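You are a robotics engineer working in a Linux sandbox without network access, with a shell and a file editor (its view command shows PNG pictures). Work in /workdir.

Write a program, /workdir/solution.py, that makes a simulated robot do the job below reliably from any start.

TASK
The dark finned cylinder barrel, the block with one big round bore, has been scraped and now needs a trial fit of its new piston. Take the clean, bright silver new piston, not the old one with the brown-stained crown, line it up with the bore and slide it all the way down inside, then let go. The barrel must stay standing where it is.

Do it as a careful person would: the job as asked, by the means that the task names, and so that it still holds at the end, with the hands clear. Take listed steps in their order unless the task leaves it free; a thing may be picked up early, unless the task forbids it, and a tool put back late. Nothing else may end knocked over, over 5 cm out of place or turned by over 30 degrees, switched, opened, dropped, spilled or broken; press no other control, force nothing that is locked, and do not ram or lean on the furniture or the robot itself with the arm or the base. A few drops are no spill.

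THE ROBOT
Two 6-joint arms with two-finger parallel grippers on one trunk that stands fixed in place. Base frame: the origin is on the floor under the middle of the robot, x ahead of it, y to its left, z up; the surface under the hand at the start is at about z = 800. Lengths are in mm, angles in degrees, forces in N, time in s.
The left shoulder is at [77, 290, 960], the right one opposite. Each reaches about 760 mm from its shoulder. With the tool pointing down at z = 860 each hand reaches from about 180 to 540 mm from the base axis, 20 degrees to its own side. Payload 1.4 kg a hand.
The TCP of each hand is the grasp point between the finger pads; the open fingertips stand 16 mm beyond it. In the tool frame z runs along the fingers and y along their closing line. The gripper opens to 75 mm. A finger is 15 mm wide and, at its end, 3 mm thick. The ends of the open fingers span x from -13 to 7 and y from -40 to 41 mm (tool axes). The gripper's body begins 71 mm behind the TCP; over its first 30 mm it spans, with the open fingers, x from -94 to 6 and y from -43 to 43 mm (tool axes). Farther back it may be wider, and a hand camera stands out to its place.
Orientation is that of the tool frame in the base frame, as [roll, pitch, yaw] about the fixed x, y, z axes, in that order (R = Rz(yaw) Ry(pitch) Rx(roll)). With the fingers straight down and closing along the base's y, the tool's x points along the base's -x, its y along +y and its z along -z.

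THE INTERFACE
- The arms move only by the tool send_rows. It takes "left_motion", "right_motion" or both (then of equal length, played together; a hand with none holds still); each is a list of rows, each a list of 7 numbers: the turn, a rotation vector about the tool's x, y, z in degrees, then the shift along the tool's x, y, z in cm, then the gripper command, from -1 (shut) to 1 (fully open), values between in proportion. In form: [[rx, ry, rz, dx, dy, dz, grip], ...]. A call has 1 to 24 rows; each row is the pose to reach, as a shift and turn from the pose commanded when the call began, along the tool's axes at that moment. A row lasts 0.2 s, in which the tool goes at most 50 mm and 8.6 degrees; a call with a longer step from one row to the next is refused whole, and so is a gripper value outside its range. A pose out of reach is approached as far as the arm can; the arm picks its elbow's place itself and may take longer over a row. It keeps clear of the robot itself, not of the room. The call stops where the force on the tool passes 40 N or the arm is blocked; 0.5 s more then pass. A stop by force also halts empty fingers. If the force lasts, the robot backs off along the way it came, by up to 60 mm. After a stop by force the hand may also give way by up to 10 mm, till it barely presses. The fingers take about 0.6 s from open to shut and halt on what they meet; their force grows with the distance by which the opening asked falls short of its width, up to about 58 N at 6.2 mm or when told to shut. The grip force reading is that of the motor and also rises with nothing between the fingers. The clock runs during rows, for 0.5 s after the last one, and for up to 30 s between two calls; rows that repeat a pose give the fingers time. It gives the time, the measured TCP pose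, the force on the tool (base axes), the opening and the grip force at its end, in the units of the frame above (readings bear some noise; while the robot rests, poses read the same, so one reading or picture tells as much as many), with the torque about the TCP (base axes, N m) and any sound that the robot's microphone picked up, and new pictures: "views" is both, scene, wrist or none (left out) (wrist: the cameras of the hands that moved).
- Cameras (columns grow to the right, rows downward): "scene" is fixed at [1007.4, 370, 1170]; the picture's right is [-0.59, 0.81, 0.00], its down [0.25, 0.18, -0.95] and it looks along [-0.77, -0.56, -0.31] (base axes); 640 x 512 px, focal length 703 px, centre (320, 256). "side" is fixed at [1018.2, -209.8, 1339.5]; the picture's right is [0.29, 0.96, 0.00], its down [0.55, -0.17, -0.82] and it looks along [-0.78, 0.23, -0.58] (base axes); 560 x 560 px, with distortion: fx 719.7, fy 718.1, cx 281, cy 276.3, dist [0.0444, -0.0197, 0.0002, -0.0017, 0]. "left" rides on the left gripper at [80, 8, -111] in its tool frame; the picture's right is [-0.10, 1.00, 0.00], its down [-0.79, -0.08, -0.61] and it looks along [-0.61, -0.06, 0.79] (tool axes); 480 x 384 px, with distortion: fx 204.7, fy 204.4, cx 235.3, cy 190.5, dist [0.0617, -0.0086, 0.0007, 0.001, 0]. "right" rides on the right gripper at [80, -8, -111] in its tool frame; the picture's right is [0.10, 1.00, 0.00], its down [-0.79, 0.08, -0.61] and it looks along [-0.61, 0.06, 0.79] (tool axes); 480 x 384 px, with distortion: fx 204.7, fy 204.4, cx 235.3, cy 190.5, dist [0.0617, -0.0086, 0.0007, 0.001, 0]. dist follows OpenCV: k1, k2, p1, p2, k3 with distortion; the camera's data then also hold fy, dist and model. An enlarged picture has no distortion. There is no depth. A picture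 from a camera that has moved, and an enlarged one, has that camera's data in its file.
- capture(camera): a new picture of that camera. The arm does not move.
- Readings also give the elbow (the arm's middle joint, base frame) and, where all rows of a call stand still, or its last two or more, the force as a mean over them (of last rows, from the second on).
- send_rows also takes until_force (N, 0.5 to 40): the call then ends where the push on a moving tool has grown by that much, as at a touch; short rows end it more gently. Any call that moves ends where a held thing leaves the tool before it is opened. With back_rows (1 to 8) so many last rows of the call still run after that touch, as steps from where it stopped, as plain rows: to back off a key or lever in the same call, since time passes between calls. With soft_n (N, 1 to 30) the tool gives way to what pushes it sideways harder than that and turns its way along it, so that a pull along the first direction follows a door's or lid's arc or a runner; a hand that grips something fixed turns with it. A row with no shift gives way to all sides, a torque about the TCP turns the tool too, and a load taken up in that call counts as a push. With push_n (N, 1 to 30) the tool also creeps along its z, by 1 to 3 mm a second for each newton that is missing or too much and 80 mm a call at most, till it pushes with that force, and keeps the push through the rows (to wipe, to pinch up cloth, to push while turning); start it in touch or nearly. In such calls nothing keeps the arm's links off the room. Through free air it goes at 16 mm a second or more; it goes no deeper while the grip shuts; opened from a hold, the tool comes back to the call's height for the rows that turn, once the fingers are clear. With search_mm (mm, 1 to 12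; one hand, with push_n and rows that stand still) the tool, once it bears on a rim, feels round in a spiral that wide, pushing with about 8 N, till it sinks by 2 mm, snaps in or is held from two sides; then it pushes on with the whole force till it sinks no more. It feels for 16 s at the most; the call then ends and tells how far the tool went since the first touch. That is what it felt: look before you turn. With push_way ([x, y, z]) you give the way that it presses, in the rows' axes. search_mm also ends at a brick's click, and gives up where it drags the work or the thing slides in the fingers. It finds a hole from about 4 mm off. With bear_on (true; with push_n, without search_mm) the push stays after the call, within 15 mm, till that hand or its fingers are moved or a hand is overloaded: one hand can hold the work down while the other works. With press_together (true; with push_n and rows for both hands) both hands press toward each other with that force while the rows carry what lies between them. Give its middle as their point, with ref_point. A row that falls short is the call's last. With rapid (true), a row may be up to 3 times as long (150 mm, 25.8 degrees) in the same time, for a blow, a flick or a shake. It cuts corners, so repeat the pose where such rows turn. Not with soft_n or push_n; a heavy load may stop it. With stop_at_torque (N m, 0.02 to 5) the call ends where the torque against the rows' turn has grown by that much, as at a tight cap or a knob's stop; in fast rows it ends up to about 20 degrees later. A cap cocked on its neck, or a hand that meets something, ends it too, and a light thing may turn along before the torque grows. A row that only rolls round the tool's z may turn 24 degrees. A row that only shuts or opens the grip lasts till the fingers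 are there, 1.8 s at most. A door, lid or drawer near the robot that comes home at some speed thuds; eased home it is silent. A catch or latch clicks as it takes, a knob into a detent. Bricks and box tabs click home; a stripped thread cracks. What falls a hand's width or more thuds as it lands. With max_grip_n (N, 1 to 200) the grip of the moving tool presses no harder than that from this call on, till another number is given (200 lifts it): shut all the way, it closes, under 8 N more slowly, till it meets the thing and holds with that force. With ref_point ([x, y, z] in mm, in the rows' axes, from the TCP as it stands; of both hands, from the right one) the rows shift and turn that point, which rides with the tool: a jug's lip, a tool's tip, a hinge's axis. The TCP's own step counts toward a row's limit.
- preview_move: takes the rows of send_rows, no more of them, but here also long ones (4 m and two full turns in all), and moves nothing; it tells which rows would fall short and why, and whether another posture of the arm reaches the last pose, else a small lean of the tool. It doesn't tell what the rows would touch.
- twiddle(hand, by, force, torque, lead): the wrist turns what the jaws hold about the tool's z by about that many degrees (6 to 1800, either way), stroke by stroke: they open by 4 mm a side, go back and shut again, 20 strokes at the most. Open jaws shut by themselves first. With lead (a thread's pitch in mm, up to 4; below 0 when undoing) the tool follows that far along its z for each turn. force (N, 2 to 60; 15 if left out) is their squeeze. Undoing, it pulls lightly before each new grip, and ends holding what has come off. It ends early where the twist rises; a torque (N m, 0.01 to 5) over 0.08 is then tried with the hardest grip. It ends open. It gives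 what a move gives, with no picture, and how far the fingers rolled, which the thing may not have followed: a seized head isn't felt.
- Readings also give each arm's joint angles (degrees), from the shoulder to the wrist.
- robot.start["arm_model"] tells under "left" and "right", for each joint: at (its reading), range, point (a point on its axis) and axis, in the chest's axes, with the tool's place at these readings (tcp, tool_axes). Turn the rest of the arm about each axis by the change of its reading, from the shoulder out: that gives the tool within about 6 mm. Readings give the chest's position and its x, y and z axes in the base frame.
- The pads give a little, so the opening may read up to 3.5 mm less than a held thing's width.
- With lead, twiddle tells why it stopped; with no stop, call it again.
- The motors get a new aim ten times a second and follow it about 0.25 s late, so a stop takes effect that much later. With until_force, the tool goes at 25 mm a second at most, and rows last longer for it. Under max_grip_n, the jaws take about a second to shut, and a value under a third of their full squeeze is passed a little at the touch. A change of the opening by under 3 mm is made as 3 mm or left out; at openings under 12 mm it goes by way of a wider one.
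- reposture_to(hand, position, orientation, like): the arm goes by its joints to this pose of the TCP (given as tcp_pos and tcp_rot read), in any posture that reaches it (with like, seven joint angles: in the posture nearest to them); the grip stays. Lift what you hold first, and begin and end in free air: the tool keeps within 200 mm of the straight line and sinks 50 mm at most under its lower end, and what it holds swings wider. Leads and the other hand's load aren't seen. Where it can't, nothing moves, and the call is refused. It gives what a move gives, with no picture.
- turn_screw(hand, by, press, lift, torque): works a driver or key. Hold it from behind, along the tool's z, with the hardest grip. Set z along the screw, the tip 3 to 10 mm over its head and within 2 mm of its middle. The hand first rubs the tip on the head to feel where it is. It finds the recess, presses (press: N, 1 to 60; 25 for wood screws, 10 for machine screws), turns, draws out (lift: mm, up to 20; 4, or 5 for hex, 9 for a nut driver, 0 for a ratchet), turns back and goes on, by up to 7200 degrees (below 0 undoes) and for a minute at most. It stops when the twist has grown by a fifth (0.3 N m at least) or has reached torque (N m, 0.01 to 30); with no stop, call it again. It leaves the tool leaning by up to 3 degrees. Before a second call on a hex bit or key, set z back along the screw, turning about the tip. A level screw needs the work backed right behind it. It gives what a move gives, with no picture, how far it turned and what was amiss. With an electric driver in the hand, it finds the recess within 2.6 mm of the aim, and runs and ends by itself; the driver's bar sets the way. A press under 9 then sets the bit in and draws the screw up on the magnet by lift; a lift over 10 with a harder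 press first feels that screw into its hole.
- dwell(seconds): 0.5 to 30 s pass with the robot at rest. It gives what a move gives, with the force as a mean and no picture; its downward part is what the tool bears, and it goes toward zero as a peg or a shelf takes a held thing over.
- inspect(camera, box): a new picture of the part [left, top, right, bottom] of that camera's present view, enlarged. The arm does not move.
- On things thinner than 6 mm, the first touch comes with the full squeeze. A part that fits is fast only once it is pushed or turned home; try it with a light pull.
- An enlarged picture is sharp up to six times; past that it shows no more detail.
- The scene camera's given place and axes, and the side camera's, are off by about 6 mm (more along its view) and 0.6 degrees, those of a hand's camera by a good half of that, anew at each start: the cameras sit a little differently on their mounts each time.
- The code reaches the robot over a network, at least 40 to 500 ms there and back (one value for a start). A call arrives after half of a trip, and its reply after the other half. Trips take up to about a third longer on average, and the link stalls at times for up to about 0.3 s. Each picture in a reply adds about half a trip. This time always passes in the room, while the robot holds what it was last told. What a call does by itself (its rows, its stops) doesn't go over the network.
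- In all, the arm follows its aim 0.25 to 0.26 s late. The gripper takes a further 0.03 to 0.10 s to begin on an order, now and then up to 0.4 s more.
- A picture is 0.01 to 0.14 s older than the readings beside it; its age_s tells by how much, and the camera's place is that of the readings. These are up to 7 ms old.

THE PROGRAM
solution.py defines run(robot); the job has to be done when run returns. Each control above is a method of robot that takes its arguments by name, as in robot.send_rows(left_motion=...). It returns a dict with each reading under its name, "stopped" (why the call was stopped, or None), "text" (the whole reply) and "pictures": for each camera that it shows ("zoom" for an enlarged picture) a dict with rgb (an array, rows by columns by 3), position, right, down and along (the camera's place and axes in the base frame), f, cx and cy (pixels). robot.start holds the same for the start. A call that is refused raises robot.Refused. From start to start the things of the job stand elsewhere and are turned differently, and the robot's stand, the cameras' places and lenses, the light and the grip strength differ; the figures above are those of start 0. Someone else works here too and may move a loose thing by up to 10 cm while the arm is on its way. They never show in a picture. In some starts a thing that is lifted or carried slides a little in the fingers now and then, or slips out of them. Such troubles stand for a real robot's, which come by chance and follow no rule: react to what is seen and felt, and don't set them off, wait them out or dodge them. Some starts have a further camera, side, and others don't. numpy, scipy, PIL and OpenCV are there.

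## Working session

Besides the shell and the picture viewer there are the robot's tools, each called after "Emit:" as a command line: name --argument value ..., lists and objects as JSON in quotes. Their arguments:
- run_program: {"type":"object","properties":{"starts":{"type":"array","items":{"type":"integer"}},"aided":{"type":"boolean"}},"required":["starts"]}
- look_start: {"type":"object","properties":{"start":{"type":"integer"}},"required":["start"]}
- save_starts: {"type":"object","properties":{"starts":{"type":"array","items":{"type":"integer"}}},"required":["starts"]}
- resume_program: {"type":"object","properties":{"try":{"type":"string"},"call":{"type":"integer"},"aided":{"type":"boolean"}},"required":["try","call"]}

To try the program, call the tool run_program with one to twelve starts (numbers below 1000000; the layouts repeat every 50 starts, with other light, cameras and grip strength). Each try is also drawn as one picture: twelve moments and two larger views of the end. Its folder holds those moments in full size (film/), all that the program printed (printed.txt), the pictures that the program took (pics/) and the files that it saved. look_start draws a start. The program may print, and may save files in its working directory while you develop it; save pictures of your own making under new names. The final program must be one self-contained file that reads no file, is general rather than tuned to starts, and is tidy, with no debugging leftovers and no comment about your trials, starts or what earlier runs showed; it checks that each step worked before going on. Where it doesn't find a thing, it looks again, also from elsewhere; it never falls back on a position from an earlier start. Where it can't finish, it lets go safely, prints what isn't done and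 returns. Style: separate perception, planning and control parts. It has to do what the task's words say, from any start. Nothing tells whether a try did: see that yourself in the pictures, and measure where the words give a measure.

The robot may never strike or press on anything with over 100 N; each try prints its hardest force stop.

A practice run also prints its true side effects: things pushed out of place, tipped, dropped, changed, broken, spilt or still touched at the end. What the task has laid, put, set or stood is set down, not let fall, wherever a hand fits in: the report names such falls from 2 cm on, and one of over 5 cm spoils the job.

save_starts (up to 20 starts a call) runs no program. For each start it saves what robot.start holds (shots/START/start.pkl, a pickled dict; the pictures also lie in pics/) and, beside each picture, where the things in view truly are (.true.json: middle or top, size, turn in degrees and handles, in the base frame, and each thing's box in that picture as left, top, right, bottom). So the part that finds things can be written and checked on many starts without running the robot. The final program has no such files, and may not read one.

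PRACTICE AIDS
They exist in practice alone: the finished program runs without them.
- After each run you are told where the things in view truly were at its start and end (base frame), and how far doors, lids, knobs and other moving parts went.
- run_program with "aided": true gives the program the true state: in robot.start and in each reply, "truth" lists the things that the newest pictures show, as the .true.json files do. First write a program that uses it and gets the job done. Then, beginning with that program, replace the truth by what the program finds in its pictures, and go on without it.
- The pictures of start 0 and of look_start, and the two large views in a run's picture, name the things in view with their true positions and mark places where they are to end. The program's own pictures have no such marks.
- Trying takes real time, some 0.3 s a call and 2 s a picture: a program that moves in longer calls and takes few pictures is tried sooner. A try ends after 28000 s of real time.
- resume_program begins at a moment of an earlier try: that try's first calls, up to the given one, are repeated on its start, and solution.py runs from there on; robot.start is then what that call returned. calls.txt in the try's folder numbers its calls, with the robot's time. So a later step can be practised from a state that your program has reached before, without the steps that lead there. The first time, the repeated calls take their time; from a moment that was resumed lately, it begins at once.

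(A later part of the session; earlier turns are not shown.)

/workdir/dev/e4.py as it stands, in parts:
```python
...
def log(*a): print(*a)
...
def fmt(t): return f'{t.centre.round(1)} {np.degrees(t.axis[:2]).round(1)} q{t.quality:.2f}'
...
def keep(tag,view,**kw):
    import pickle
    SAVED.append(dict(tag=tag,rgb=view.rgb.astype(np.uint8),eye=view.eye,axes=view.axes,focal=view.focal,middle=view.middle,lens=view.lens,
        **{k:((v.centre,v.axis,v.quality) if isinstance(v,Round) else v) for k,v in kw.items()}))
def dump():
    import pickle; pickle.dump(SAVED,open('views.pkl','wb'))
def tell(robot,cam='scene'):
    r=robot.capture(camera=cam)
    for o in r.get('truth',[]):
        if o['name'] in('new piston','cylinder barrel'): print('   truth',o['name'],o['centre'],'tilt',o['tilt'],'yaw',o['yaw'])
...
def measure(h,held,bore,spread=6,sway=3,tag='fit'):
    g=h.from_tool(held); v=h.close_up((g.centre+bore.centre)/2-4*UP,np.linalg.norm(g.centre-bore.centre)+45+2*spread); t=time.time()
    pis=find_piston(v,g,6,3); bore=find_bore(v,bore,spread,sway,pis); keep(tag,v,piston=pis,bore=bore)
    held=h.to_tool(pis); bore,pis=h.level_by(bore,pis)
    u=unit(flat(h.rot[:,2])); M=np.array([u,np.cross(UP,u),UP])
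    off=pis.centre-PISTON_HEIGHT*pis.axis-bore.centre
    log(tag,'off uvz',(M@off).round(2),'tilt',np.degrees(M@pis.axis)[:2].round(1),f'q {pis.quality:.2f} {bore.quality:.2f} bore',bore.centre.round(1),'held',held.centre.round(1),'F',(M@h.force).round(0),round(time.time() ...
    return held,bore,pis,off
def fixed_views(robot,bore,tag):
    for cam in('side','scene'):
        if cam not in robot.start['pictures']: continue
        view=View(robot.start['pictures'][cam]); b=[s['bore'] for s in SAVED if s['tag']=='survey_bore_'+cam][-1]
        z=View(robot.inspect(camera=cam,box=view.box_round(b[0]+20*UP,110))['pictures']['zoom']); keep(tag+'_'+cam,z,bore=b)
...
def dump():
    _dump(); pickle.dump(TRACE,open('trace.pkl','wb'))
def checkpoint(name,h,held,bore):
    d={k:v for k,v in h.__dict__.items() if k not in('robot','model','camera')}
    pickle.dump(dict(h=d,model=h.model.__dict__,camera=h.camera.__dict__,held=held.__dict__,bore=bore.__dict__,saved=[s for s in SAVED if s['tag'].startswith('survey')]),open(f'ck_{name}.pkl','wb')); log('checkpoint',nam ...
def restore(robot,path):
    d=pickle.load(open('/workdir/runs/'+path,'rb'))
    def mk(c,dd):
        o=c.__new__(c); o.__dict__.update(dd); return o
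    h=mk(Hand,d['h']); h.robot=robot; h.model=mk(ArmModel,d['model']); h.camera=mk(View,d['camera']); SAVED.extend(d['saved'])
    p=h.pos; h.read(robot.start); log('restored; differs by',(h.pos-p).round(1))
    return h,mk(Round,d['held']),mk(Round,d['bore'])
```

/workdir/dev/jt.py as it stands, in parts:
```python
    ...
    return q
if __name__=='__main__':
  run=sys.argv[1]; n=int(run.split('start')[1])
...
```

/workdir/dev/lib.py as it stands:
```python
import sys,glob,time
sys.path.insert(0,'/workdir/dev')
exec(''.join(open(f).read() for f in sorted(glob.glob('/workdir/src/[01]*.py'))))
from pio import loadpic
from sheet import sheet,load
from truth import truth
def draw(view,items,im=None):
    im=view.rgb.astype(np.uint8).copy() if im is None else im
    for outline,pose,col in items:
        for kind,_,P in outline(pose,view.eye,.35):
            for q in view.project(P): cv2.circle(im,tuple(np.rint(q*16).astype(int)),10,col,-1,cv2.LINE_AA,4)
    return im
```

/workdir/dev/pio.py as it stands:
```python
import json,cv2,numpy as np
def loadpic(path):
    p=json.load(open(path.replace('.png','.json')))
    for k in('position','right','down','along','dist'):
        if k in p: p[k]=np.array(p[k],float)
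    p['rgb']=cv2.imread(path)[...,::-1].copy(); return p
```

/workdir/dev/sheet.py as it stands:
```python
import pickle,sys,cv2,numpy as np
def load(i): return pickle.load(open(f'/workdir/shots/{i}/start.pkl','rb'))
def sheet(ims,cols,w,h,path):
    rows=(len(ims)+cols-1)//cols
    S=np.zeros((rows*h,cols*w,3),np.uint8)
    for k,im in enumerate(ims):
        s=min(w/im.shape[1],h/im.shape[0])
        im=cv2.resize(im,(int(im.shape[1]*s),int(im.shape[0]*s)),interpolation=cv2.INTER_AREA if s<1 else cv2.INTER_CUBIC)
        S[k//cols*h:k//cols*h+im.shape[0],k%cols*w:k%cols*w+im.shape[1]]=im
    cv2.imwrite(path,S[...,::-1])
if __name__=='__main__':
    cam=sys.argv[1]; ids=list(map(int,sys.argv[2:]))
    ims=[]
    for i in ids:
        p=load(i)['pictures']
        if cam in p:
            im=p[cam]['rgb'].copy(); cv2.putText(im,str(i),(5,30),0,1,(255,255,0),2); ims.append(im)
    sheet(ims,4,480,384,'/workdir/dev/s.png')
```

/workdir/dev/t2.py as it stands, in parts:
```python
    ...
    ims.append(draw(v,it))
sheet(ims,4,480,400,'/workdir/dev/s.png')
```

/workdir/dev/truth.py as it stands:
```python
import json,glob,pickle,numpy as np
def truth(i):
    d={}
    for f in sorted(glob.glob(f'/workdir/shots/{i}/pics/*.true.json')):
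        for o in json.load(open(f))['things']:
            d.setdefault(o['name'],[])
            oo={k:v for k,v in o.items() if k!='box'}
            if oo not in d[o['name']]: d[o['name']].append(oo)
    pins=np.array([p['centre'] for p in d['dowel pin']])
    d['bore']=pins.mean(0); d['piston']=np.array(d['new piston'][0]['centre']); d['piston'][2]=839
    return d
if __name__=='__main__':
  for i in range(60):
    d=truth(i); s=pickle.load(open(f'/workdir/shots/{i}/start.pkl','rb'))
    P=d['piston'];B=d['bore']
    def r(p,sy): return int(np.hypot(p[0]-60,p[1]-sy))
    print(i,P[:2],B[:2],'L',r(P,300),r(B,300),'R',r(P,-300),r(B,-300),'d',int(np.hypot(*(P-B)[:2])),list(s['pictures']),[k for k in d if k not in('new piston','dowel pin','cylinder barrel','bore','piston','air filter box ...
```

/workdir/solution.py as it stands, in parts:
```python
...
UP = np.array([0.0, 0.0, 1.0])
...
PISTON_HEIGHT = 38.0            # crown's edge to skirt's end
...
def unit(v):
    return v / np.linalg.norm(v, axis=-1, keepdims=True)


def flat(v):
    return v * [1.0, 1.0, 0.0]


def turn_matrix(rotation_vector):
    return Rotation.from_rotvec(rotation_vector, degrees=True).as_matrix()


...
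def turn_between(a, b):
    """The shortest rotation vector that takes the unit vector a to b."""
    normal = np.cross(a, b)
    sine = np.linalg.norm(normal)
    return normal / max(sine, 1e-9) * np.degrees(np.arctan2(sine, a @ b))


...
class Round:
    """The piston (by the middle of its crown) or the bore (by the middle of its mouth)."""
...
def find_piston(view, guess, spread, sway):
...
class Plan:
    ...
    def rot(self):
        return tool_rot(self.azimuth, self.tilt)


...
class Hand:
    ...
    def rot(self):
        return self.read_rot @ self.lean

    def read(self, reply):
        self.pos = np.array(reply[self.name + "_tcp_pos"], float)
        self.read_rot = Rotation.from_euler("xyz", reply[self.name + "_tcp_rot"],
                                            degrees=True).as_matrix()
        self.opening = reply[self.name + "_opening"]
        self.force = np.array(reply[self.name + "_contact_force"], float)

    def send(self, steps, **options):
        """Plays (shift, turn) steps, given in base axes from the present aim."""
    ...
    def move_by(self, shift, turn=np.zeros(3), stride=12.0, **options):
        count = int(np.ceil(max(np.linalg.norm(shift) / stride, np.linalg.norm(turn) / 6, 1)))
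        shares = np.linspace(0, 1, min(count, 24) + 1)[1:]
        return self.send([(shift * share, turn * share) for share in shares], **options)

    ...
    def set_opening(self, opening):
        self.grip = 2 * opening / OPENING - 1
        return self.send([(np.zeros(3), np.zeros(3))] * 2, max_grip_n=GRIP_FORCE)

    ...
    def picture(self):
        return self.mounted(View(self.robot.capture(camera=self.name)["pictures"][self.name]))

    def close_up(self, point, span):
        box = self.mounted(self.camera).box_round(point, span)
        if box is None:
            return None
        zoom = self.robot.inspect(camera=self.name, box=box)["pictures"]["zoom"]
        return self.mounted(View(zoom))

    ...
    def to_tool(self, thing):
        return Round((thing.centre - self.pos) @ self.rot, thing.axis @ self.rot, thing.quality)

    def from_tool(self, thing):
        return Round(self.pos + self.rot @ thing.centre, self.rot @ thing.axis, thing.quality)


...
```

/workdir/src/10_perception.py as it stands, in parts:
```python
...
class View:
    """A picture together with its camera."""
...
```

```bash
cd /workdir && python - <<'E'
import pickle,numpy as np
np.set_printoptions(linewidth=200,suppress=True,precision=2)
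T=pickle.load(open('runs/012_start1/trace.pkl','rb'))
for t in T[73:100]: print(t['t'],t['pos'],t['q'],t['F'],t['T'])
E
cat > dev/m7.py <<'E'
def run(robot):
  try:
    h,held,bore=restore(robot,'011_start1/ck_a.pkl'); Z=np.zeros(3)
    def show(tag,r):
        h.read(r); log(tag,r['t'],h.pos,r[h.name+'_joint angles'],h.force)
    show('up',h.move_by(45*UP))
    for k in range(6): show('dwell',robot.dwell(seconds=.5))
    for k in range(6): show('still1',h.send([(Z,Z)]))
    for k in range(4): show('dwell',robot.dwell(seconds=.5))
    for k in range(5): show('still8',h.send([(Z,Z)]*8))
    for k in range(4): show('dwell',robot.dwell(seconds=2))
    show('in',h.move_by(np.array([-30,0,0.])))
    for k in range(6): show('dwell',robot.dwell(seconds=.5))
    show('in',h.move_by(np.array([-150,0,0.])))
    for k in range(6): show('dwell',robot.dwell(seconds=.5))
    for k in range(6): show('still1',h.send([(Z,Z)]))
  except SystemExit: log('gave up')
  finally: dump()
E
cat src/*.py dev/e4.py dev/m7.py > solution.py
```

```text
122.0 [ 626.4  149.5 1006.4] [14.1, 45.6, 0.0, 43.2, 47.6, 86.9, -1.2] [ 0.5  0.3 -0.8] [-0.03, 0.05, 0.0]
123.0 [ 626.4  149.1 1006.4] [14.2, 45.5, 0.0, 43.2, 47.5, 86.9, -1.2] [-1.5  0.7 -3. ] [0.01, 0.0, -0.05]
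124.1 [ 626.4  149.1 1006.5] [14.2, 45.5, 0.0, 43.2, 47.5, 86.9, -1.2] [-2.6 -0.2 -2. ] [-0.02, -0.01, 0.0]
125.1 [ 626.3  148.8 1006.5] [14.2, 45.5, 0.0, 43.2, 47.5, 86.9, -1.2] [-2.   0.5 -1.9] [-0.04, -0.03, -0.04]
126.2 [ 626.4  148.5 1003.5] [14.2, 45.6, 0.0, 43.7, 47.3, 86.9, -1.4] [ 6.1 -1.6  1. ] [0.0, 0.05, -0.03]
127.2 [ 626.3  148.2 1003.3] [14.2, 45.6, 0.0, 43.7, 47.2, 86.9, -1.4] [ 0.6  0.2 -0.4] [0.02, 0.03, -0.01]
128.3 [ 626.   148.3 1002.4] [14.2, 45.6, 0.0, 43.9, 47.2, 86.9, -1.4] [ 6.7 -1.3  2. ] [-0.02, 0.03, 0.03]
129.3 [ 626.   148.3 1002.3] [14.2, 45.6, 0.0, 43.9, 47.2, 86.9, -1.4] [ 5.9 -1.1  2. ] [0.04, 0.02, -0.01]
130.4 [ 626.   148.2 1002.3] [14.2, 45.6, 0.0, 43.9, 47.2, 86.9, -1.4] [ 6.2 -1.3  1.2] [-0.01, 0.03, 0.02]
131.4 [ 626.   149.1 1001. ] [14.2, 45.6, 0.0, 44.1, 47.1, 86.8, -1.4] [ 5.2 -1.4  2. ] [0.0, 0.06, 0.08]
132.5 [ 626.   149.3 1001.9] [14.1, 45.6, 0.0, 44.0, 47.1, 86.9, -1.3] [-5.7  1.7 -3.5] [0.0, -0.04, -0.01]
133.5 [ 626.4  149.9 1002.3] [14.0, 45.6, 0.0, 44.0, 47.1, 86.8, -1.4] [ 0.3  0.5 -1. ] [-0.01, 0.0, 0.0]
134.6 [ 626.5  150.3 1002.3] [14.0, 45.5, 0.0, 44.0, 47.1, 86.8, -1.4] [ 0.4  0.4 -3. ] [-0.02, 0.0, 0.02]
135.7 [ 626.5  150.7 1002.4] [14.0, 45.5, 0.0, 44.0, 47.1, 86.8, -1.4] [-1.5  0.1 -2.1] [0.02, -0.02, -0.02]
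136.7 [ 626.1  150.9 1002.9] [14.0, 45.5, 0.0, 43.8, 47.3, 86.9, -1.4] [-10.6   3.4  -5.8] [-0.04, -0.06, -0.05]
137.8 [ 626.6  151.6 1003.5] [13.9, 45.5, 0.0, 43.7, 47.3, 86.9, -1.4] [ 1.7 -0.4  0.1] [0.01, 0.0, 0.02]
138.8 [ 626.6  151.9 1003.3] [13.9, 45.5, 0.0, 43.8, 47.3, 86.9, -1.4] [-4.1 -0.4 -3.7] [-0.02, -0.06, 0.05]
139.8 [ 626.6  152.1 1003.3] [13.8, 45.5, 0.0, 43.8, 47.3, 86.8, -1.4] [-4.  -0.1 -3.5] [-0.06, -0.02, 0.03]
140.9 [ 626.7  152.4 1003.3] [13.8, 45.5, 0.0, 43.8, 47.3, 87.1, -1.3] [-4.1  1.  -3.9] [-0.01, 0.01, -0.04]
142.0 [ 626.7  152.  1003.7] [13.9, 45.5, 0.0, 43.7, 47.3, 87.1, -1.3] [ 4.2 -0.7  1.3] [-0.01, 0.05, -0.06]
143.0 [ 626.5  152.1 1001.5] [13.9, 45.6, 0.0, 44.0, 47.3, 87.0, -1.3] [ 5.6 -0.7  2.6] [0.0, 0.02, 0.03]
144.1 [626.3 152.  999.1] [13.9, 45.6, 0.0, 44.5, 46.9, 87.0, -1.3] [-4.6  0.7 -3. ] [0.0, 0.01, -0.01]
145.2 [626.8 152.5 999.6] [13.8, 45.5, 0.0, 44.5, 46.8, 86.9, -1.3] [13.2 -4.2  3.5] [0.01, 0.1, 0.04]
146.2 [626. 151. 999.] [14.0, 45.6, 0.0, 44.5, 46.8, 87.0, -1.3] [ 0.9 -0.5 -1.1] [0.0, 0.03, -0.03]
147.2 [626.  151.  999.1] [14.0, 45.6, 0.0, 44.5, 46.8, 87.0, -1.3] [ 1.5 -0.7 -1.6] [-0.01, 0.02, -0.01]
148.4 [627.1 151.8 999.2] [13.9, 45.6, 0.0, 44.6, 46.7, 87.0, -1.3] [-9.2  2.4 -4.9] [-0.04, -0.06, -0.01]
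149.4 [627.1 151.9 999.6] [13.9, 45.5, 0.0, 44.6, 46.7, 87.0, -1.3] [-1.   0.  -2.6] [-0.01, -0.03, 0.03]
```

Emit:
resume_program --try "011_start1" --call 26 --aided true

```text
start 1: the program ran to its end; ended at 114 s after 46 calls; force stops 0; side effects: new piston is still touched; picture: runs/013_start1/film.png
truly, at the start (base frame, mm): new piston middle [494.0, -30.0, 820.0], turned -72.0 degrees; cylinder bore top [626.0, 151.0, 800.0], turned -119.0 degrees; dowel pin middle [616.0, 117.0, 888.0], turned -149.0 degrees; dowel pin middle [636.0, 185.0, 888.0], turned -148.0 degrees; cylinder barrel middle [629.0, 142.0, 844.0], turned -149.0 degrees; air filter box middle [734.0, 338.0, 843.0], turned -90.0 degrees
truly, at the end (base frame, mm): new piston middle [451.0, 155.0, 977.0], turned -50.0 degrees; cylinder bore top [626.0, 151.0, 800.0], turned -119.0 degrees; dowel pin middle [616.0, 117.0, 888.0], turned -149.0 degrees; dowel pin middle [636.0, 185.0, 888.0], turned -148.0 degrees; cylinder barrel middle [629.0, 142.0, 844.0], turned -149.0 degrees; air filter box middle [734.0, 338.0, 843.0], turned -90.0 degrees; pressure plate middle [684.0, 445.0, 812.0], turned -90.0 degrees
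.7  0.9 -3. ]
still8 70.7 [ 628.5  149.1 1011.4] [14.1, 45.8, 0.0, 41.9, 48.0, 87.1, -1.2] [-5.5  1.6 -2.2]
still8 73.2 [ 628.5  149.1 1011.4] [14.1, 45.8, 0.0, 41.8, 48.0, 87.1, -1.2] [-5.   1.8 -2.5]
still8 75.6 [ 628.6  149.1 1011.4] [14.1, 45.8, 0.0, 41.8, 48.0, 87.1, -1.2] [-4.4  1.  -2.2]
dwell 78.5 [ 628.6  149.1 1011.4] [14.1, 45.8, 0.0, 41.8, 48.0, 87.1, -1.2] [-5.   0.6 -2. ]
dwell 81.3 [ 628.7  149.1 1011.4] [14.1, 45.9, 0.0, 41.8, 48.0, 87.1, -1.2] [-3.9  1.2 -3.1]
dwell 84.1 [ 628.7  149.2 1011.4] [14.1, 45.9, 0.0, 41.8, 48.0, 87.1, -1.2] [-4.7  1.2 -1.7]
dwell 87.0 [ 628.7  149.2 1011.4] [14.1, 45.9, 0.0, 41.7, 48.0, 87.1, -1.2] [-3.2  0.7 -2.6]
in 88.4 [ 599.8  150.9 1001.4] [14.7, 37.0, 0.0, 58.5, 41.5, 87.3, -0.8] [13.6 -3.5  3.1]
dwell 89.8 [599.  150.9 999.8] [14.7, 36.9, 0.0, 58.9, 41.4, 87.3, -0.8] [ 7.5 -0.7  2.2]
dwell 91.1 [599.  150.9 999.8] [14.7, 36.9, 0.0, 58.9, 41.4, 87.3, -0.8] [ 6.6 -1.   1. ]
dwell 92.4 [598.9 150.8 999.8] [14.8, 36.9, 0.0, 58.9, 41.4, 87.3, -0.8] [ 7.2 -0.2  0.2]
dwell 93.8 [598.9 150.7 999.9] [14.8, 36.9, 0.0, 58.9, 41.4, 87.3, -0.8] [ 6.6 -1.2  1.5]
dwell 95.1 [598.8 150.7 999.9] [14.8, 36.9, 0.0, 58.9, 41.4, 87.3, -0.8] [ 6.8 -1.1  1.6]
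dwell 96.4 [598.8 150.7 999.9] [14.8, 36.9, 0.0, 58.9, 41.4, 87.3, -0.8] [ 6.2 -0.8  1.3]
in 99.9 [ 447.6  152.  1005.9] [21.2, 2.4, 0.0, 104.2, 30.4, 91.8, 3.8] [5.5 0.3 1.1]
dwell 101.2 [ 447.6  151.9 1005.8] [21.2, 2.4, 0.0, 104.2, 30.4, 91.8, 3.8] [ 3.9 -1.3  0.4]
dwell 102.5 [ 447.5  151.9 1005.8] [21.2, 2.4, 0.0, 104.2, 30.4, 91.8, 3.8] [ 3.4 -1.   0.9]
dwell 103.9 [ 447.5  151.9 1005.8] [21.2, 2.4, 0.0, 104.2, 30.4, 91.8, 3.8] [ 3.9 -1.6  0.9]
dwell 105.2 [ 447.4  151.9 1005.8] [21.2, 2.3, 0.0, 104.2, 30.4, 91.8, 3.8] [ 3.  -0.7  1. ]
dwell 106.5 [ 447.4  151.8 1005.7] [21.2, 2.3, 0.0, 104.2, 30.4, 91.8, 3.8] [3.3 0.3 0.6]
dwell 107.9 [ 447.3  151.8 1005.7] [21.3, 2.3, 0.0, 104.2, 30.4, 91.8, 3.8] [ 2.7 -0.9  0.6]
still1 108.9 [ 447.3  151.8 1005.7] [21.3, 2.3, 0.0, 104.2, 30.4, 91.8, 3.8] [ 3.4 -0.5  0.4]
still1 110.0 [ 447.2  151.8 1005.7] [21.3, 2.3, 0.0, 104.3, 30.4, 91.8, 3.8] [2.5 0.2 0.5]
still1 111.0 [ 447.2  151.8 1005.6] [21.3, 2.3, 0.0, 104.3, 30.4, 91.8, 3.8] [ 3.6 -0.8  0.1]
still1 112.0 [ 447.2  151.7 1005.6] [21.3, 2.3, 0.0, 104.3, 30.4, 91.8, 3.8] [ 3.3 -0.4  0.4]
still1 113.1 [ 447.1  151.7 1005.6] [21.3, 2.3, 0.0, 104.3, 30.4, 91.8, 3.8] [ 3.9 -0.7  0.7]
still1 114.2 [ 447.1  151.7 1005.6] [21.3, 2.3, 0.0, 104.3, 30.4, 91.8, 3.8] [ 3.3 -0.2 -0.3]
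```

```bash
cd /workdir && cat runs/013*/printed.txt
```

```text
restored; differs by [0.1 0.  0.3]
up 43.8 [ 627.5  148.  1011. ] [14.3, 45.6, 0.0, 42.2, 47.9, 87.1, -1.2] [-14.3   3.8  -7.5]
dwell 45.2 [ 627.7  149.2 1011. ] [14.2, 45.7, 0.0, 42.1, 48.0, 87.1, -1.2] [-7.9  0.8 -4. ]
dwell 46.5 [ 627.7  149.2 1011.1] [14.2, 45.7, 0.0, 42.1, 48.0, 87.1, -1.2] [-8.2  1.6 -3.6]
dwell 47.9 [ 627.8  149.2 1011.1] [14.2, 45.7, 0.0, 42.1, 48.0, 87.1, -1.2] [-6.9  2.  -3.8]
dwell 49.2 [ 627.8  149.2 1011.2] [14.2, 45.7, 0.0, 42.1, 48.0, 87.1, -1.2] [-7.3  1.3 -3.3]
dwell 50.5 [ 627.8  149.2 1011.2] [14.2, 45.7, 0.0, 42.1, 48.0, 87.1, -1.2] [-6.6  1.3 -4. ]
dwell 51.8 [ 627.9  149.2 1011.2] [14.2, 45.7, 0.0, 42.0, 48.0, 87.1, -1.2] [-7.2  1.7 -3. ]
still1 52.9 [ 627.9  149.2 1011.3] [14.2, 45.7, 0.0, 42.0, 48.0, 87.1, -1.2] [-7.4  1.8 -4.1]
still1 53.9 [ 627.9  149.2 1011.3] [14.2, 45.7, 0.0, 42.0, 48.0, 87.1, -1.2] [-7.3  2.5 -3.4]
still1 55.0 [ 628.   149.2 1011.3] [14.2, 45.7, 0.0, 42.0, 48.0, 87.1, -1.2] [-6.1  1.3 -3.2]
still1 56.0 [ 628.   149.2 1011.3] [14.2, 45.7, 0.0, 42.0, 48.0, 87.1, -1.2] [-7.   1.2 -3. ]
still1 57.1 [ 628.   149.2 1011.4] [14.2, 45.7, 0.0, 42.0, 48.0, 87.1, -1.2] [-6.3  1.  -3.1]
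still1 58.1 [ 628.   149.3 1011.4] [14.2, 45.8, 0.0, 42.0, 48.0, 87.1, -1.2] [-6.2  1.1 -3.1]
dwell 59.4 [ 628.1  149.3 1011.4] [14.2, 45.8, 0.0, 42.0, 48.0, 87.1, -1.2] [-5.7  1.2 -2.5]
dwell 60.8 [ 628.1  149.3 1011.4] [14.2, 45.8, 0.0, 41.9, 48.0, 87.1, -1.2] [-5.6  1.2 -3.5]
dwell 62.1 [ 628.1  149.3 1011.4] [14.2, 45.8, 0.0, 41.9, 48.0, 87.1, -1.2] [-6.5  1.6 -3.2]
dwell 63.4 [ 628.2  149.3 1011.4] [14.1, 45.8, 0.0, 41.9, 48.0, 87.1, -1.2] [-5.   2.2 -3.1]
still8 65.9 [ 628.2  149.3 1011.5] [14.1, 45.8, 0.0, 41.9, 48.0, 87.1, -1.2] [-5.9  0.9 -2.8]
still8 68.3 [ 628.5  149.1 1011.4] [14.1, 45.8, 0.0, 41.9, 48.0, 87.1, -1.2] [-5.7  0.9 -3. ]
still8 70.7 [ 628.5  149.1 1011.4] [14.1, 45.8, 0.0, 41.9, 48.0, 87.1, -1.2] [-5.5  1.6 -2.2]
still8 73.2 [ 628.5  149.1 1011.4] [14.1, 45.8, 0.0, 41.8, 48.0, 87.1, -1.2] [-5.   1.8 -2.5]
still8 75.6 [ 628.6  149.1 1011.4] [14.1, 45.8, 0.0, 41.8, 48.0, 87.1, -1.2] [-4.4  1.  -2.2]
dwell 78.5 [ 628.6  149.1 1011.4] [14.1, 45.8, 0.0, 41.8, 48.0, 87.1, -1.2] [-5.   0.6 -2. ]
dwell 81.3 [ 628.7  149.1 1011.4] [14.1, 45.9, 0.0, 41.8, 48.0, 87.1, -1.2] [-3.9  1.2 -3.1]
dwell 84.1 [ 628.7  149.2 1011.4] [14.1, 45.9, 0.0, 41.8, 48.0, 87.1, -1.2] [-4.7  1.2 -1.7]
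dwell 87.0 [ 628.7  149.2 1011.4] [14.1, 45.9, 0.0, 41.7, 48.0, 87.1, -1.2] [-3.2  0.7 -2.6]
in 88.4 [ 599.8  150.9 1001.4] [14.7, 37.0, 0.0, 58.5, 41.5, 87.3, -0.8] [13.6 -3.5  3.1]
dwell 89.8 [599.  150.9 999.8] [14.7, 36.9, 0.0, 58.9, 41.4, 87.3, -0.8] [ 7.5 -0.7  2.2]
dwell 91.1 [599.  150.9 999.8] [14.7, 36.9, 0.0, 58.9, 41.4, 87.3, -0.8] [ 6.6 -1.   1. ]
dwell 92.4 [598.9 150.8 999.8] [14.8, 36.9, 0.0, 58.9, 41.4, 87.3, -0.8] [ 7.2 -0.2  0.2]
dwell 93.8 [598.9 150.7 999.9] [14.8, 36.9, 0.0, 58.9, 41.4, 87.3, -0.8] [ 6.6 -1.2  1.5]
dwell 95.1 [598.8 150.7 999.9] [14.8, 36.9, 0.0, 58.9, 41.4, 87.3, -0.8] [ 6.8 -1.1  1.6]
dwell 96.4 [598.8 150.7 999.9] [14.8, 36.9, 0.0, 58.9, 41.4, 87.3, -0.8] [ 6.2 -0.8  1.3]
in 99.9 [ 447.6  152.  1005.9] [21.2, 2.4, 0.0, 104.2, 30.4, 91.8, 3.8] [5.5 0.3 1.1]
dwell 101.2 [ 447.6  151.9 1005.8] [21.2, 2.4, 0.0, 104.2, 30.4, 91.8, 3.8] [ 3.9 -1.3  0.4]
dwell 102.5 [ 447.5  151.9 1005.8] [21.2, 2.4, 0.0, 104.2, 30.4, 91.8, 3.8] [ 3.4 -1.   0.9]
dwell 103.9 [ 447.5  151.9 1005.8] [21.2, 2.4, 0.0, 104.2, 30.4, 91.8, 3.8] [ 3.9 -1.6  0.9]
dwell 105.2 [ 447.4  151.9 1005.8] [21.2, 2.3, 0.0, 104.2, 30.4, 91.8, 3.8] [ 3.  -0.7  1. ]
dwell 106.5 [ 447.4  151.8 1005.7] [21.2, 2.3, 0.0, 104.2, 30.4, 91.8, 3.8] [3.3 0.3 0.6]
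dwell 107.9 [ 447.3  151.8 1005.7] [21.3, 2.3, 0.0, 104.2, 30.4, 91.8, 3.8] [ 2.7 -0.9  0.6]
still1 108.9 [ 447.3  151.8 1005.7] [21.3, 2.3, 0.0, 104.2, 30.4, 91.8, 3.8] [ 3.4 -0.5  0.4]
still1 110.0 [ 447.2  151.8 1005.7] [21.3, 2.3, 0.0, 104.3, 30.4, 91.8, 3.8] [2.5 0.2 0.5]
still1 111.0 [ 447.2  151.8 1005.6] [21.3, 2.3, 0.0, 104.3, 30.4, 91.8, 3.8] [ 3.6 -0.8  0.1]
still1 112.0 [ 447.2  151.7 1005.6] [21.3, 2.3, 0.0, 104.3, 30.4, 91.8, 3.8] [ 3.3 -0.4  0.4]
still1 113.1 [ 447.1  151.7 1005.6] [21.3, 2.3, 0.0, 104.3, 30.4, 91.8, 3.8] [ 3.9 -0.7  0.7]
still1 114.2 [ 447.1  151.7 1005.6] [21.3, 2.3, 0.0, 104.3, 30.4, 91.8, 3.8] [ 3.3 -0.2 -0.3]
```

```bash
cd /workdir && cat >> dev/e4.py <<'E'
np.set_printoptions(linewidth=200,suppress=True,precision=2)
def frame(h):
    u=unit(flat(h.rot[:,2])); return np.array([u,np.cross(UP,u),UP])
def state(h,held,bore,tag):
    p=h.from_tool(held); M=frame(h); off=M@(p.centre-PISTON_HEIGHT*p.axis-bore.centre)
    a=Round(h.aim_pos+h.aim_rot@h.lean@held.centre,h.aim_rot@h.lean@held.axis)
    log(tag,'t',h.t,'off',off.round(1),'tilt',np.degrees(M@p.axis)[:2].round(1),'aim',(M@(a.centre-PISTON_HEIGHT*a.axis-bore.centre)).round(1),np.degrees(M@a.axis)[:2].round(1),'F',(M@h.force).round(0)); return off
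def about_foot(h,held,shift,turn):
    p=h.from_tool(held); foot=p.centre-PISTON_HEIGHT*p.axis
    return shift+(turn_matrix(turn)-np.eye(3))@(h.pos-foot)
def align2(h,held,bore,target,tilt,tries=5,tol=.8):
    for k in range(tries):
        held,bore,pis,off=measure(h,held,bore); M=frame(h)
        axis=unit(UP+np.tan(np.radians(tilt))*M[0]); turn=turn_between(pis.axis,axis); miss=target-M@off
        if np.linalg.norm(miss[:2])<tol and np.linalg.norm(turn)<1.5 and abs(miss[2])<5: break
        if abs(miss[2])<5: miss[2]=0
        h.move_by(about_foot(h,held,miss@M,turn),turn,stride=4)
    return held,bore
def see_held(h,held):
    g=h.from_tool(held); v=h.close_up(g.centre-22*UP,95); f=find_piston(v,g,8,4); keep('held',v,piston=f); f=h.to_tool(f); log('   held',fmt(f)); return f
def insert(robot,h,held,bore,short=3,tilt=7,side=0):
    held,bore=align2(h,held,bore,np.array([-short,side,15.]),tilt); M=frame(h); checkpoint('c',h,held,bore)
    off=state(h,held,bore,'ready'); h.move_by((5-off[2])*UP,stride=3); off=state(h,held,bore,'low'); stalls=0
    for k in range(12):
        z=off[2]; h.move_by(-3*UP,stride=1.5); off=state(h,held,bore,'down')
        stalls=stalls+1 if off[2]<1.5 and z-off[2]<1 else 0
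        if stalls>=2 or off[2]<-4: break
    see_held(h,held); tell(robot)
    p=h.from_tool(held); turn=turn_between(p.axis,UP)/4
    for k in range(4):
        h.move_by(about_foot(h,held,-1*UP,turn),turn,stride=1); off=state(h,held,bore,'turn')
    see_held(h,held); tell(robot)
    for k in range(6):
        if off[2]<-16: break
        h.move_by(-4*UP,stride=2); off=state(h,held,bore,'in')
    see_held(h,held); fixed_views(robot,bore,'down'); tell(robot)
    if off[2]<-5:
        r=h.set_opening(62); tell(robot); robot.dwell(seconds=2); tell(robot)
        h.move_by(60*UP); tell(robot); fixed_views(robot,bore,'end'); keep('end',h.picture())
E
cat > dev/m8.py <<'E'
def run(robot):
  try:
    h,held,bore=restore(robot,'011_start1/ck_a.pkl')
    h.move_by(8*UP)
    insert(robot,h,held,bore)
  except SystemExit: log('gave up')
  finally: dump()
E
cat src/*.py dev/e4.py dev/m8.py > solution.py
```

```text
(no output)
```

Emit:
resume_program --try "011_start1" --call 26 --aided true

```text
start 1: the program ran to its end; ended at 81 s after 36 calls; force stops 0; side effects: none; picture: runs/014_start1/film.png
truly, at the start (base frame, mm): new piston middle [494.0, -30.0, 820.0], turned -72.0 degrees; cylinder bore top [626.0, 151.0, 800.0], turned -119.0 degrees; dowel pin middle [616.0, 117.0, 888.0], turned -149.0 degrees; dowel pin middle [636.0, 185.0, 888.0], turned -148.0 degrees; cylinder barrel middle [629.0, 142.0, 844.0], turned -149.0 degrees; air filter box middle [734.0, 338.0, 843.0], turned -90.0 degrees
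truly, at the end (base frame, mm): new piston middle [645.0, 146.0, 908.0], turned -50.0 degrees; cylinder bore top [626.0, 151.0, 800.0], turned -118.0 degrees; dowel pin middle [636.0, 185.0, 888.0], turned -148.0 degrees; dowel pin middle [616.0, 117.0, 888.0], turned -148.0 degrees; cylinder barrel middle [629.0, 142.0, 844.0], turned -148.0 degrees; air filter box middle [734.0, 338.0, 843.0], turned -90.0 degrees; bottle cap middle [897.0, 38.0, 843.0], turned 149.0 degrees; petrol bottle middle [832.0, -71.0, 843.0], turned 149.0 degrees; pliers middle [920.0, 220.0, 808.0], turned 38.0 degrees; pressure plate middle [684.0, 445.0, 812.0], turned -90.0 degrees; pipe-handled hammer middle [846.0, 405.0, 813.0], turned -96.0 degrees; large spanner middle [650.0, 525.0, 804.0], turned 144.0 degrees
 0.66 0.81 bore [628.4 147.2 897.9] held [-0.7  0.   1.8] F [2. 0. 2.] 0.3
fit off uvz [-1.76  0.86 19.65] tilt [6.3 0.1] q 0.67 0.83 bore [631.3 146.8 902.2] held [-0.8 -0.   2. ] F [-10.  -0.  -2.] 0.2
fit off uvz [-7.8   1.55 15.5 ] tilt [ 7.5 -0.2] q 0.66 0.81 bore [636.1 145.6 906.7] held [-0.7  0.   1.9] F [-7. -0. -2.] 0.4
checkpoint c t 53.6
ready t 53.6 off [-6.3  1.4 10. ] tilt [ 8.  -0.3] aim [-4.  -0.3 10.4] [ 7.6 -0.5] F [-8. -1. -1.]
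low t 54.8 off [-6.1  0.7 -3.5] tilt [ 9.  -0.3] aim [-4.  -0.4  5.4] [ 7.6 -0.5] F [ 9. -0.  1.]
down t 56.1 off [-7.4  0.6 -6.6] tilt [ 9.  -0.3] aim [-4.  -0.4  2.4] [ 7.6 -0.5] F [13.  1.  3.]
   held [-0.7 -0.   1.8] [-36.7  -0. ] q0.66
   truth new piston [631.0, 151.0, 911.0] tilt 7 yaw -50.0
   truth cylinder barrel [629.0, 142.0, 844.0] tilt 0 yaw -149.0
turn t 58.5 off [-8.   1.1 -8.3] tilt [ 7.  -0.4] aim [-4.  -0.3  1.4] [ 5.3 -0.4] F [16.  1.  2.]
turn t 59.8 off [-5.7  0.5 -6.9] tilt [ 4.1 -0.5] aim [-4.  -0.3  0.5] [ 3.1 -0.3] F [8. 1. 1.]
turn t 61.0 off [-5.4  0.6 -8. ] tilt [ 1.9 -0.5] aim [-4.  -0.3 -0.5] [ 0.8 -0.2] F [5. 1. 0.]
turn t 62.2 off [-4.8  1.5 -7.7] tilt [-0.5 -0.4] aim [-4.  -0.3 -1.5] [-1.4 -0.2] F [9. 0. 1.]
   held [-0.8  0.   1.9] [-36.8  -0.1] q0.71
   truth new piston [633.0, 150.0, 908.0] tilt 2 yaw -49.0
   truth cylinder barrel [629.0, 142.0, 844.0] tilt 0 yaw -149.0
in t 64.7 off [-2.6  0.4 -8. ] tilt [-1.1 -0.4] aim [-4.  -0.3 -5.5] [-1.4 -0.2] F [7. 1. 2.]
in t 66.0 off [-1.7  0.3 -8.1] tilt [-1.7 -0.4] aim [-4.  -0.3 -9.5] [-1.4 -0.2] F [7. 1. 3.]
in t 67.2 off [-0.5  0.7 -7.9] tilt [-2.3 -0.4] aim [ -4.   -0.3 -13.5] [-1.4 -0.2] F [10.  0.  3.]
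in t 68.5 off [ 1.8  0.5 -8.2] tilt [-3.1 -0.3] aim [ -4.   -0.3 -17.5] [-1.4 -0.2] F [ 6. -0.  5.]
in t 69.7 off [ 3.1  0.3 -8.1] tilt [-3.5 -0.3] aim [ -4.   -0.3 -21.5] [-1.4 -0.2] F [7. 1. 4.]
in t 71.0 off [ 4.4 -0.9 -8.5] tilt [-3.9 -0.3] aim [ -4.   -0.4 -25.5] [-1.4 -0.2] F [ 2. -1.  5.]
   held [-0.8  0.   1.8] [-36.8   0.1] q0.71
   truth new piston [641.0, 147.0, 908.0] tilt 5 yaw -50.0
   truth cylinder barrel [629.0, 142.0, 844.0] tilt 0 yaw -148.0
   truth new piston [645.0, 146.0, 908.0] tilt 0 yaw -50.0
   truth cylinder barrel [629.0, 142.0, 844.0] tilt 0 yaw -148.0
   truth new piston [645.0, 146.0, 908.0] tilt 0 yaw -50.0
   truth cylinder barrel [629.0, 142.0, 844.0] tilt 0 yaw -148.0
   truth new piston [645.0, 146.0, 908.0] tilt 0 yaw -50.0
   truth cylinder barrel [629.0, 142.0, 844.0] tilt 0 yaw -148.0
```

```bash
cd /workdir && cat runs/014*/printed.txt
```

```text
restored; differs by [0.1 0.  0.3]
fit off uvz [ 2.1  -0.3  21.32] tilt [-0.3  0.1] q 0.67 0.83 bore [626.2 149.3 898.7] held [-0.7  0.   1.9] F [ 0. -0. -4.] 0.1
fit off uvz [-5.68 -0.25 28.09] tilt [5.9 0.4] q 0.70 0.83 bore [630.4 148.  901.5] held [-0.7 -0.   1.8] F [-14.  -1.  -6.] 0.2
fit off uvz [-3.27  0.84 15.71] tilt [6.9 0. ] q 0.66 0.81 bore [628.4 147.2 897.9] held [-0.7  0.   1.8] F [2. 0. 2.] 0.3
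fit off uvz [-1.76  0.86 19.65] tilt [6.3 0.1] q 0.67 0.83 bore [631.3 146.8 902.2] held [-0.8 -0.   2. ] F [-10.  -0.  -2.] 0.2
fit off uvz [-7.8   1.55 15.5 ] tilt [ 7.5 -0.2] q 0.66 0.81 bore [636.1 145.6 906.7] held [-0.7  0.   1.9] F [-7. -0. -2.] 0.4
checkpoint c t 53.6
ready t 53.6 off [-6.3  1.4 10. ] tilt [ 8.  -0.3] aim [-4.  -0.3 10.4] [ 7.6 -0.5] F [-8. -1. -1.]
low t 54.8 off [-6.1  0.7 -3.5] tilt [ 9.  -0.3] aim [-4.  -0.4  5.4] [ 7.6 -0.5] F [ 9. -0.  1.]
down t 56.1 off [-7.4  0.6 -6.6] tilt [ 9.  -0.3] aim [-4.  -0.4  2.4] [ 7.6 -0.5] F [13.  1.  3.]
   held [-0.7 -0.   1.8] [-36.7  -0. ] q0.66
   truth new piston [631.0, 151.0, 911.0] tilt 7 yaw -50.0
   truth cylinder barrel [629.0, 142.0, 844.0] tilt 0 yaw -149.0
turn t 58.5 off [-8.   1.1 -8.3] tilt [ 7.  -0.4] aim [-4.  -0.3  1.4] [ 5.3 -0.4] F [16.  1.  2.]
turn t 59.8 off [-5.7  0.5 -6.9] tilt [ 4.1 -0.5] aim [-4.  -0.3  0.5] [ 3.1 -0.3] F [8. 1. 1.]
turn t 61.0 off [-5.4  0.6 -8. ] tilt [ 1.9 -0.5] aim [-4.  -0.3 -0.5] [ 0.8 -0.2] F [5. 1. 0.]
turn t 62.2 off [-4.8  1.5 -7.7] tilt [-0.5 -0.4] aim [-4.  -0.3 -1.5] [-1.4 -0.2] F [9. 0. 1.]
   held [-0.8  0.   1.9] [-36.8  -0.1] q0.71
   truth new piston [633.0, 150.0, 908.0] tilt 2 yaw -49.0
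   truth cylinder barrel [629.0, 142.0, 844.0] tilt 0 yaw -149.0
in t 64.7 off [-2.6  0.4 -8. ] tilt [-1.1 -0.4] aim [-4.  -0.3 -5.5] [-1.4 -0.2] F [7. 1. 2.]
in t 66.0 off [-1.7  0.3 -8.1] tilt [-1.7 -0.4] aim [-4.  -0.3 -9.5] [-1.4 -0.2] F [7. 1. 3.]
in t 67.2 off [-0.5  0.7 -7.9] tilt [-2.3 -0.4] aim [ -4.   -0.3 -13.5] [-1.4 -0.2] F [10.  0.  3.]
in t 68.5 off [ 1.8  0.5 -8.2] tilt [-3.1 -0.3] aim [ -4.   -0.3 -17.5] [-1.4 -0.2] F [ 6. -0.  5.]
in t 69.7 off [ 3.1  0.3 -8.1] tilt [-3.5 -0.3] aim [ -4.   -0.3 -21.5] [-1.4 -0.2] F [7. 1. 4.]
in t 71.0 off [ 4.4 -0.9 -8.5] tilt [-3.9 -0.3] aim [ -4.   -0.4 -25.5] [-1.4 -0.2] F [ 2. -1.  5.]
   held [-0.8  0.   1.8] [-36.8   0.1] q0.71
   truth new piston [641.0, 147.0, 908.0] tilt 5 yaw -50.0
   truth cylinder barrel [629.0, 142.0, 844.0] tilt 0 yaw -148.0
   truth new piston [645.0, 146.0, 908.0] tilt 0 yaw -50.0
   truth cylinder barrel [629.0, 142.0, 844.0] tilt 0 yaw -148.0
   truth new piston [645.0, 146.0, 908.0] tilt 0 yaw -50.0
   truth cylinder barrel [629.0, 142.0, 844.0] tilt 0 yaw -148.0
   truth new piston [645.0, 146.0, 908.0] tilt 0 yaw -50.0
   truth cylinder barrel [629.0, 142.0, 844.0] tilt 0 yaw -148.0
```

```bash
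cd /workdir && cat > dev/vv.py <<'E'
# vv.py run tagprefix [cols]: overlay saved fits
exec(open('/workdir/dev/lib.py').read())
import pickle
def mkview(s):
    v=View.__new__(View); v.rgb=s['rgb'].astype(np.float32); v.eye=s['eye']; v.axes=s['axes']; v.focal=s['focal']; v.middle=s['middle']; v.lens=s['lens']; v.size=np.array(v.rgb.shape[1::-1]); return v
def views(run): return pickle.load(open(glob.glob(f'/workdir/runs/{run}*')[0]+'/views.pkl','rb'))
if __name__=='__main__':
    ims=[]
    for k,s in enumerate(views(sys.argv[1])):
        if not any(s['tag'].startswith(t) for t in sys.argv[2].split(',')): continue
        v=mkview(s); items=[]
        if s.get('piston') is not None: items.append((piston_outline,Round(*s['piston']),(255,0,0)))
        if s.get('bore') is not None: items.append((bore_outline,Round(*s['bore']),(0,255,0)))
        im=draw(v,items); cv2.putText(im,f"{k} {s['tag']}",(5,18),0,.6,(255,255,0),1); ims.append(im)
        print(k,s['tag'],v.eye.round(1),[(n,s[n][0].round(1),np.degrees(s[n][1][:2]).round(1),round(s[n][2],2)) for n in('piston','bore') if s.get(n) is not None])
    if len(sys.argv)>4: ims=ims[slice(*map(int,sys.argv[4].split(':')))]
    sheet(ims[:12],int(sys.argv[3]) if len(sys.argv)>3 else 3,480,384,'/workdir/dev/s.png')
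E
python dev/vv.py 014 fit,held; for f in runs/014_start1/pics/*zoom.json; do python -c "import json,sys; d=json.load(open('$f')); print(d['position'],d['along'],d['age_s'])"; done | head -8
```

```text
4 fit [501.2 195.3 988.3] [('piston', array([628. , 148.5, 958. ]), array([-0.1,  0.1]), 0.67), ('bore', array([626.1, 149.4, 898.7]), array([ 0.2, -0.1]), 0.83)]
5 fit [ 505.3  194.9 1009.6] [('piston', array([628.8, 148.5, 967.4]), array([ 4.8, -1.3]), 0.7), ('bore', array([631.5, 147.8, 901.5]), array([-0.9,  0.1]), 0.83)]
6 fit [508.4 193.6 999.6] [('piston', array([629.8, 147.7, 951.3]), array([ 7.3, -2.2]), 0.66), ('bore', array([627.7, 147.4, 897.9]), array([ 0.7, -0.2]), 0.81)]
7 fit [ 511.   193.4 1003.7] [('piston', array([634. , 147. , 959.6]), array([ 5.5, -1.6]), 0.67), ('bore', array([631.9, 146.6, 902.2]), array([-0.6,  0.2]), 0.83)]
8 fit [ 511.6  193.5 1006.4] [('piston', array([633.8, 147.7, 959.9]), array([ 6.4, -2.1]), 0.66), ('bore', array([636.7, 145.3, 906.8]), array([-0.7,  0.3]), 0.81)]
9 held [514.4 191.5 989.3] [('piston', array([634.7, 146.3, 937.7]), array([ 8.3, -2.8]), 0.66)]
10 held [504.6 195.1 966.8] [('piston', array([631.5, 148.2, 937.1]), array([-0.7, -0.2]), 0.71)]
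11 held [509.2 191.7 957.8] [('piston', array([637.4, 144. , 936.2]), array([-3.9,  1. ]), 0.71)]
[500.4, 196.3, 985.4] [0.9234, -0.3477, -0.1626] 0.05
[502.1, 196.8, 1005.2] [0.9004, -0.3429, -0.2681] 0.036
[506.5, 195.0, 995.3] [0.8955, -0.343, -0.2837] 0.041
[508.3, 194.3, 998.8] [0.8974, -0.3441, -0.2759] 0.044
[507.3, 194.6, 1000.6] [0.8946, -0.3406, -0.2895] 0.034
[512.8, 192.3, 984.7] [0.8946, -0.3405, -0.2895] 0.044
[502.9, 195.8, 960.5] [0.9274, -0.3483, -0.1361] 0.049
[508.3, 193.3, 951.6] [0.9323, -0.3536, -0.0759] 0.028
```

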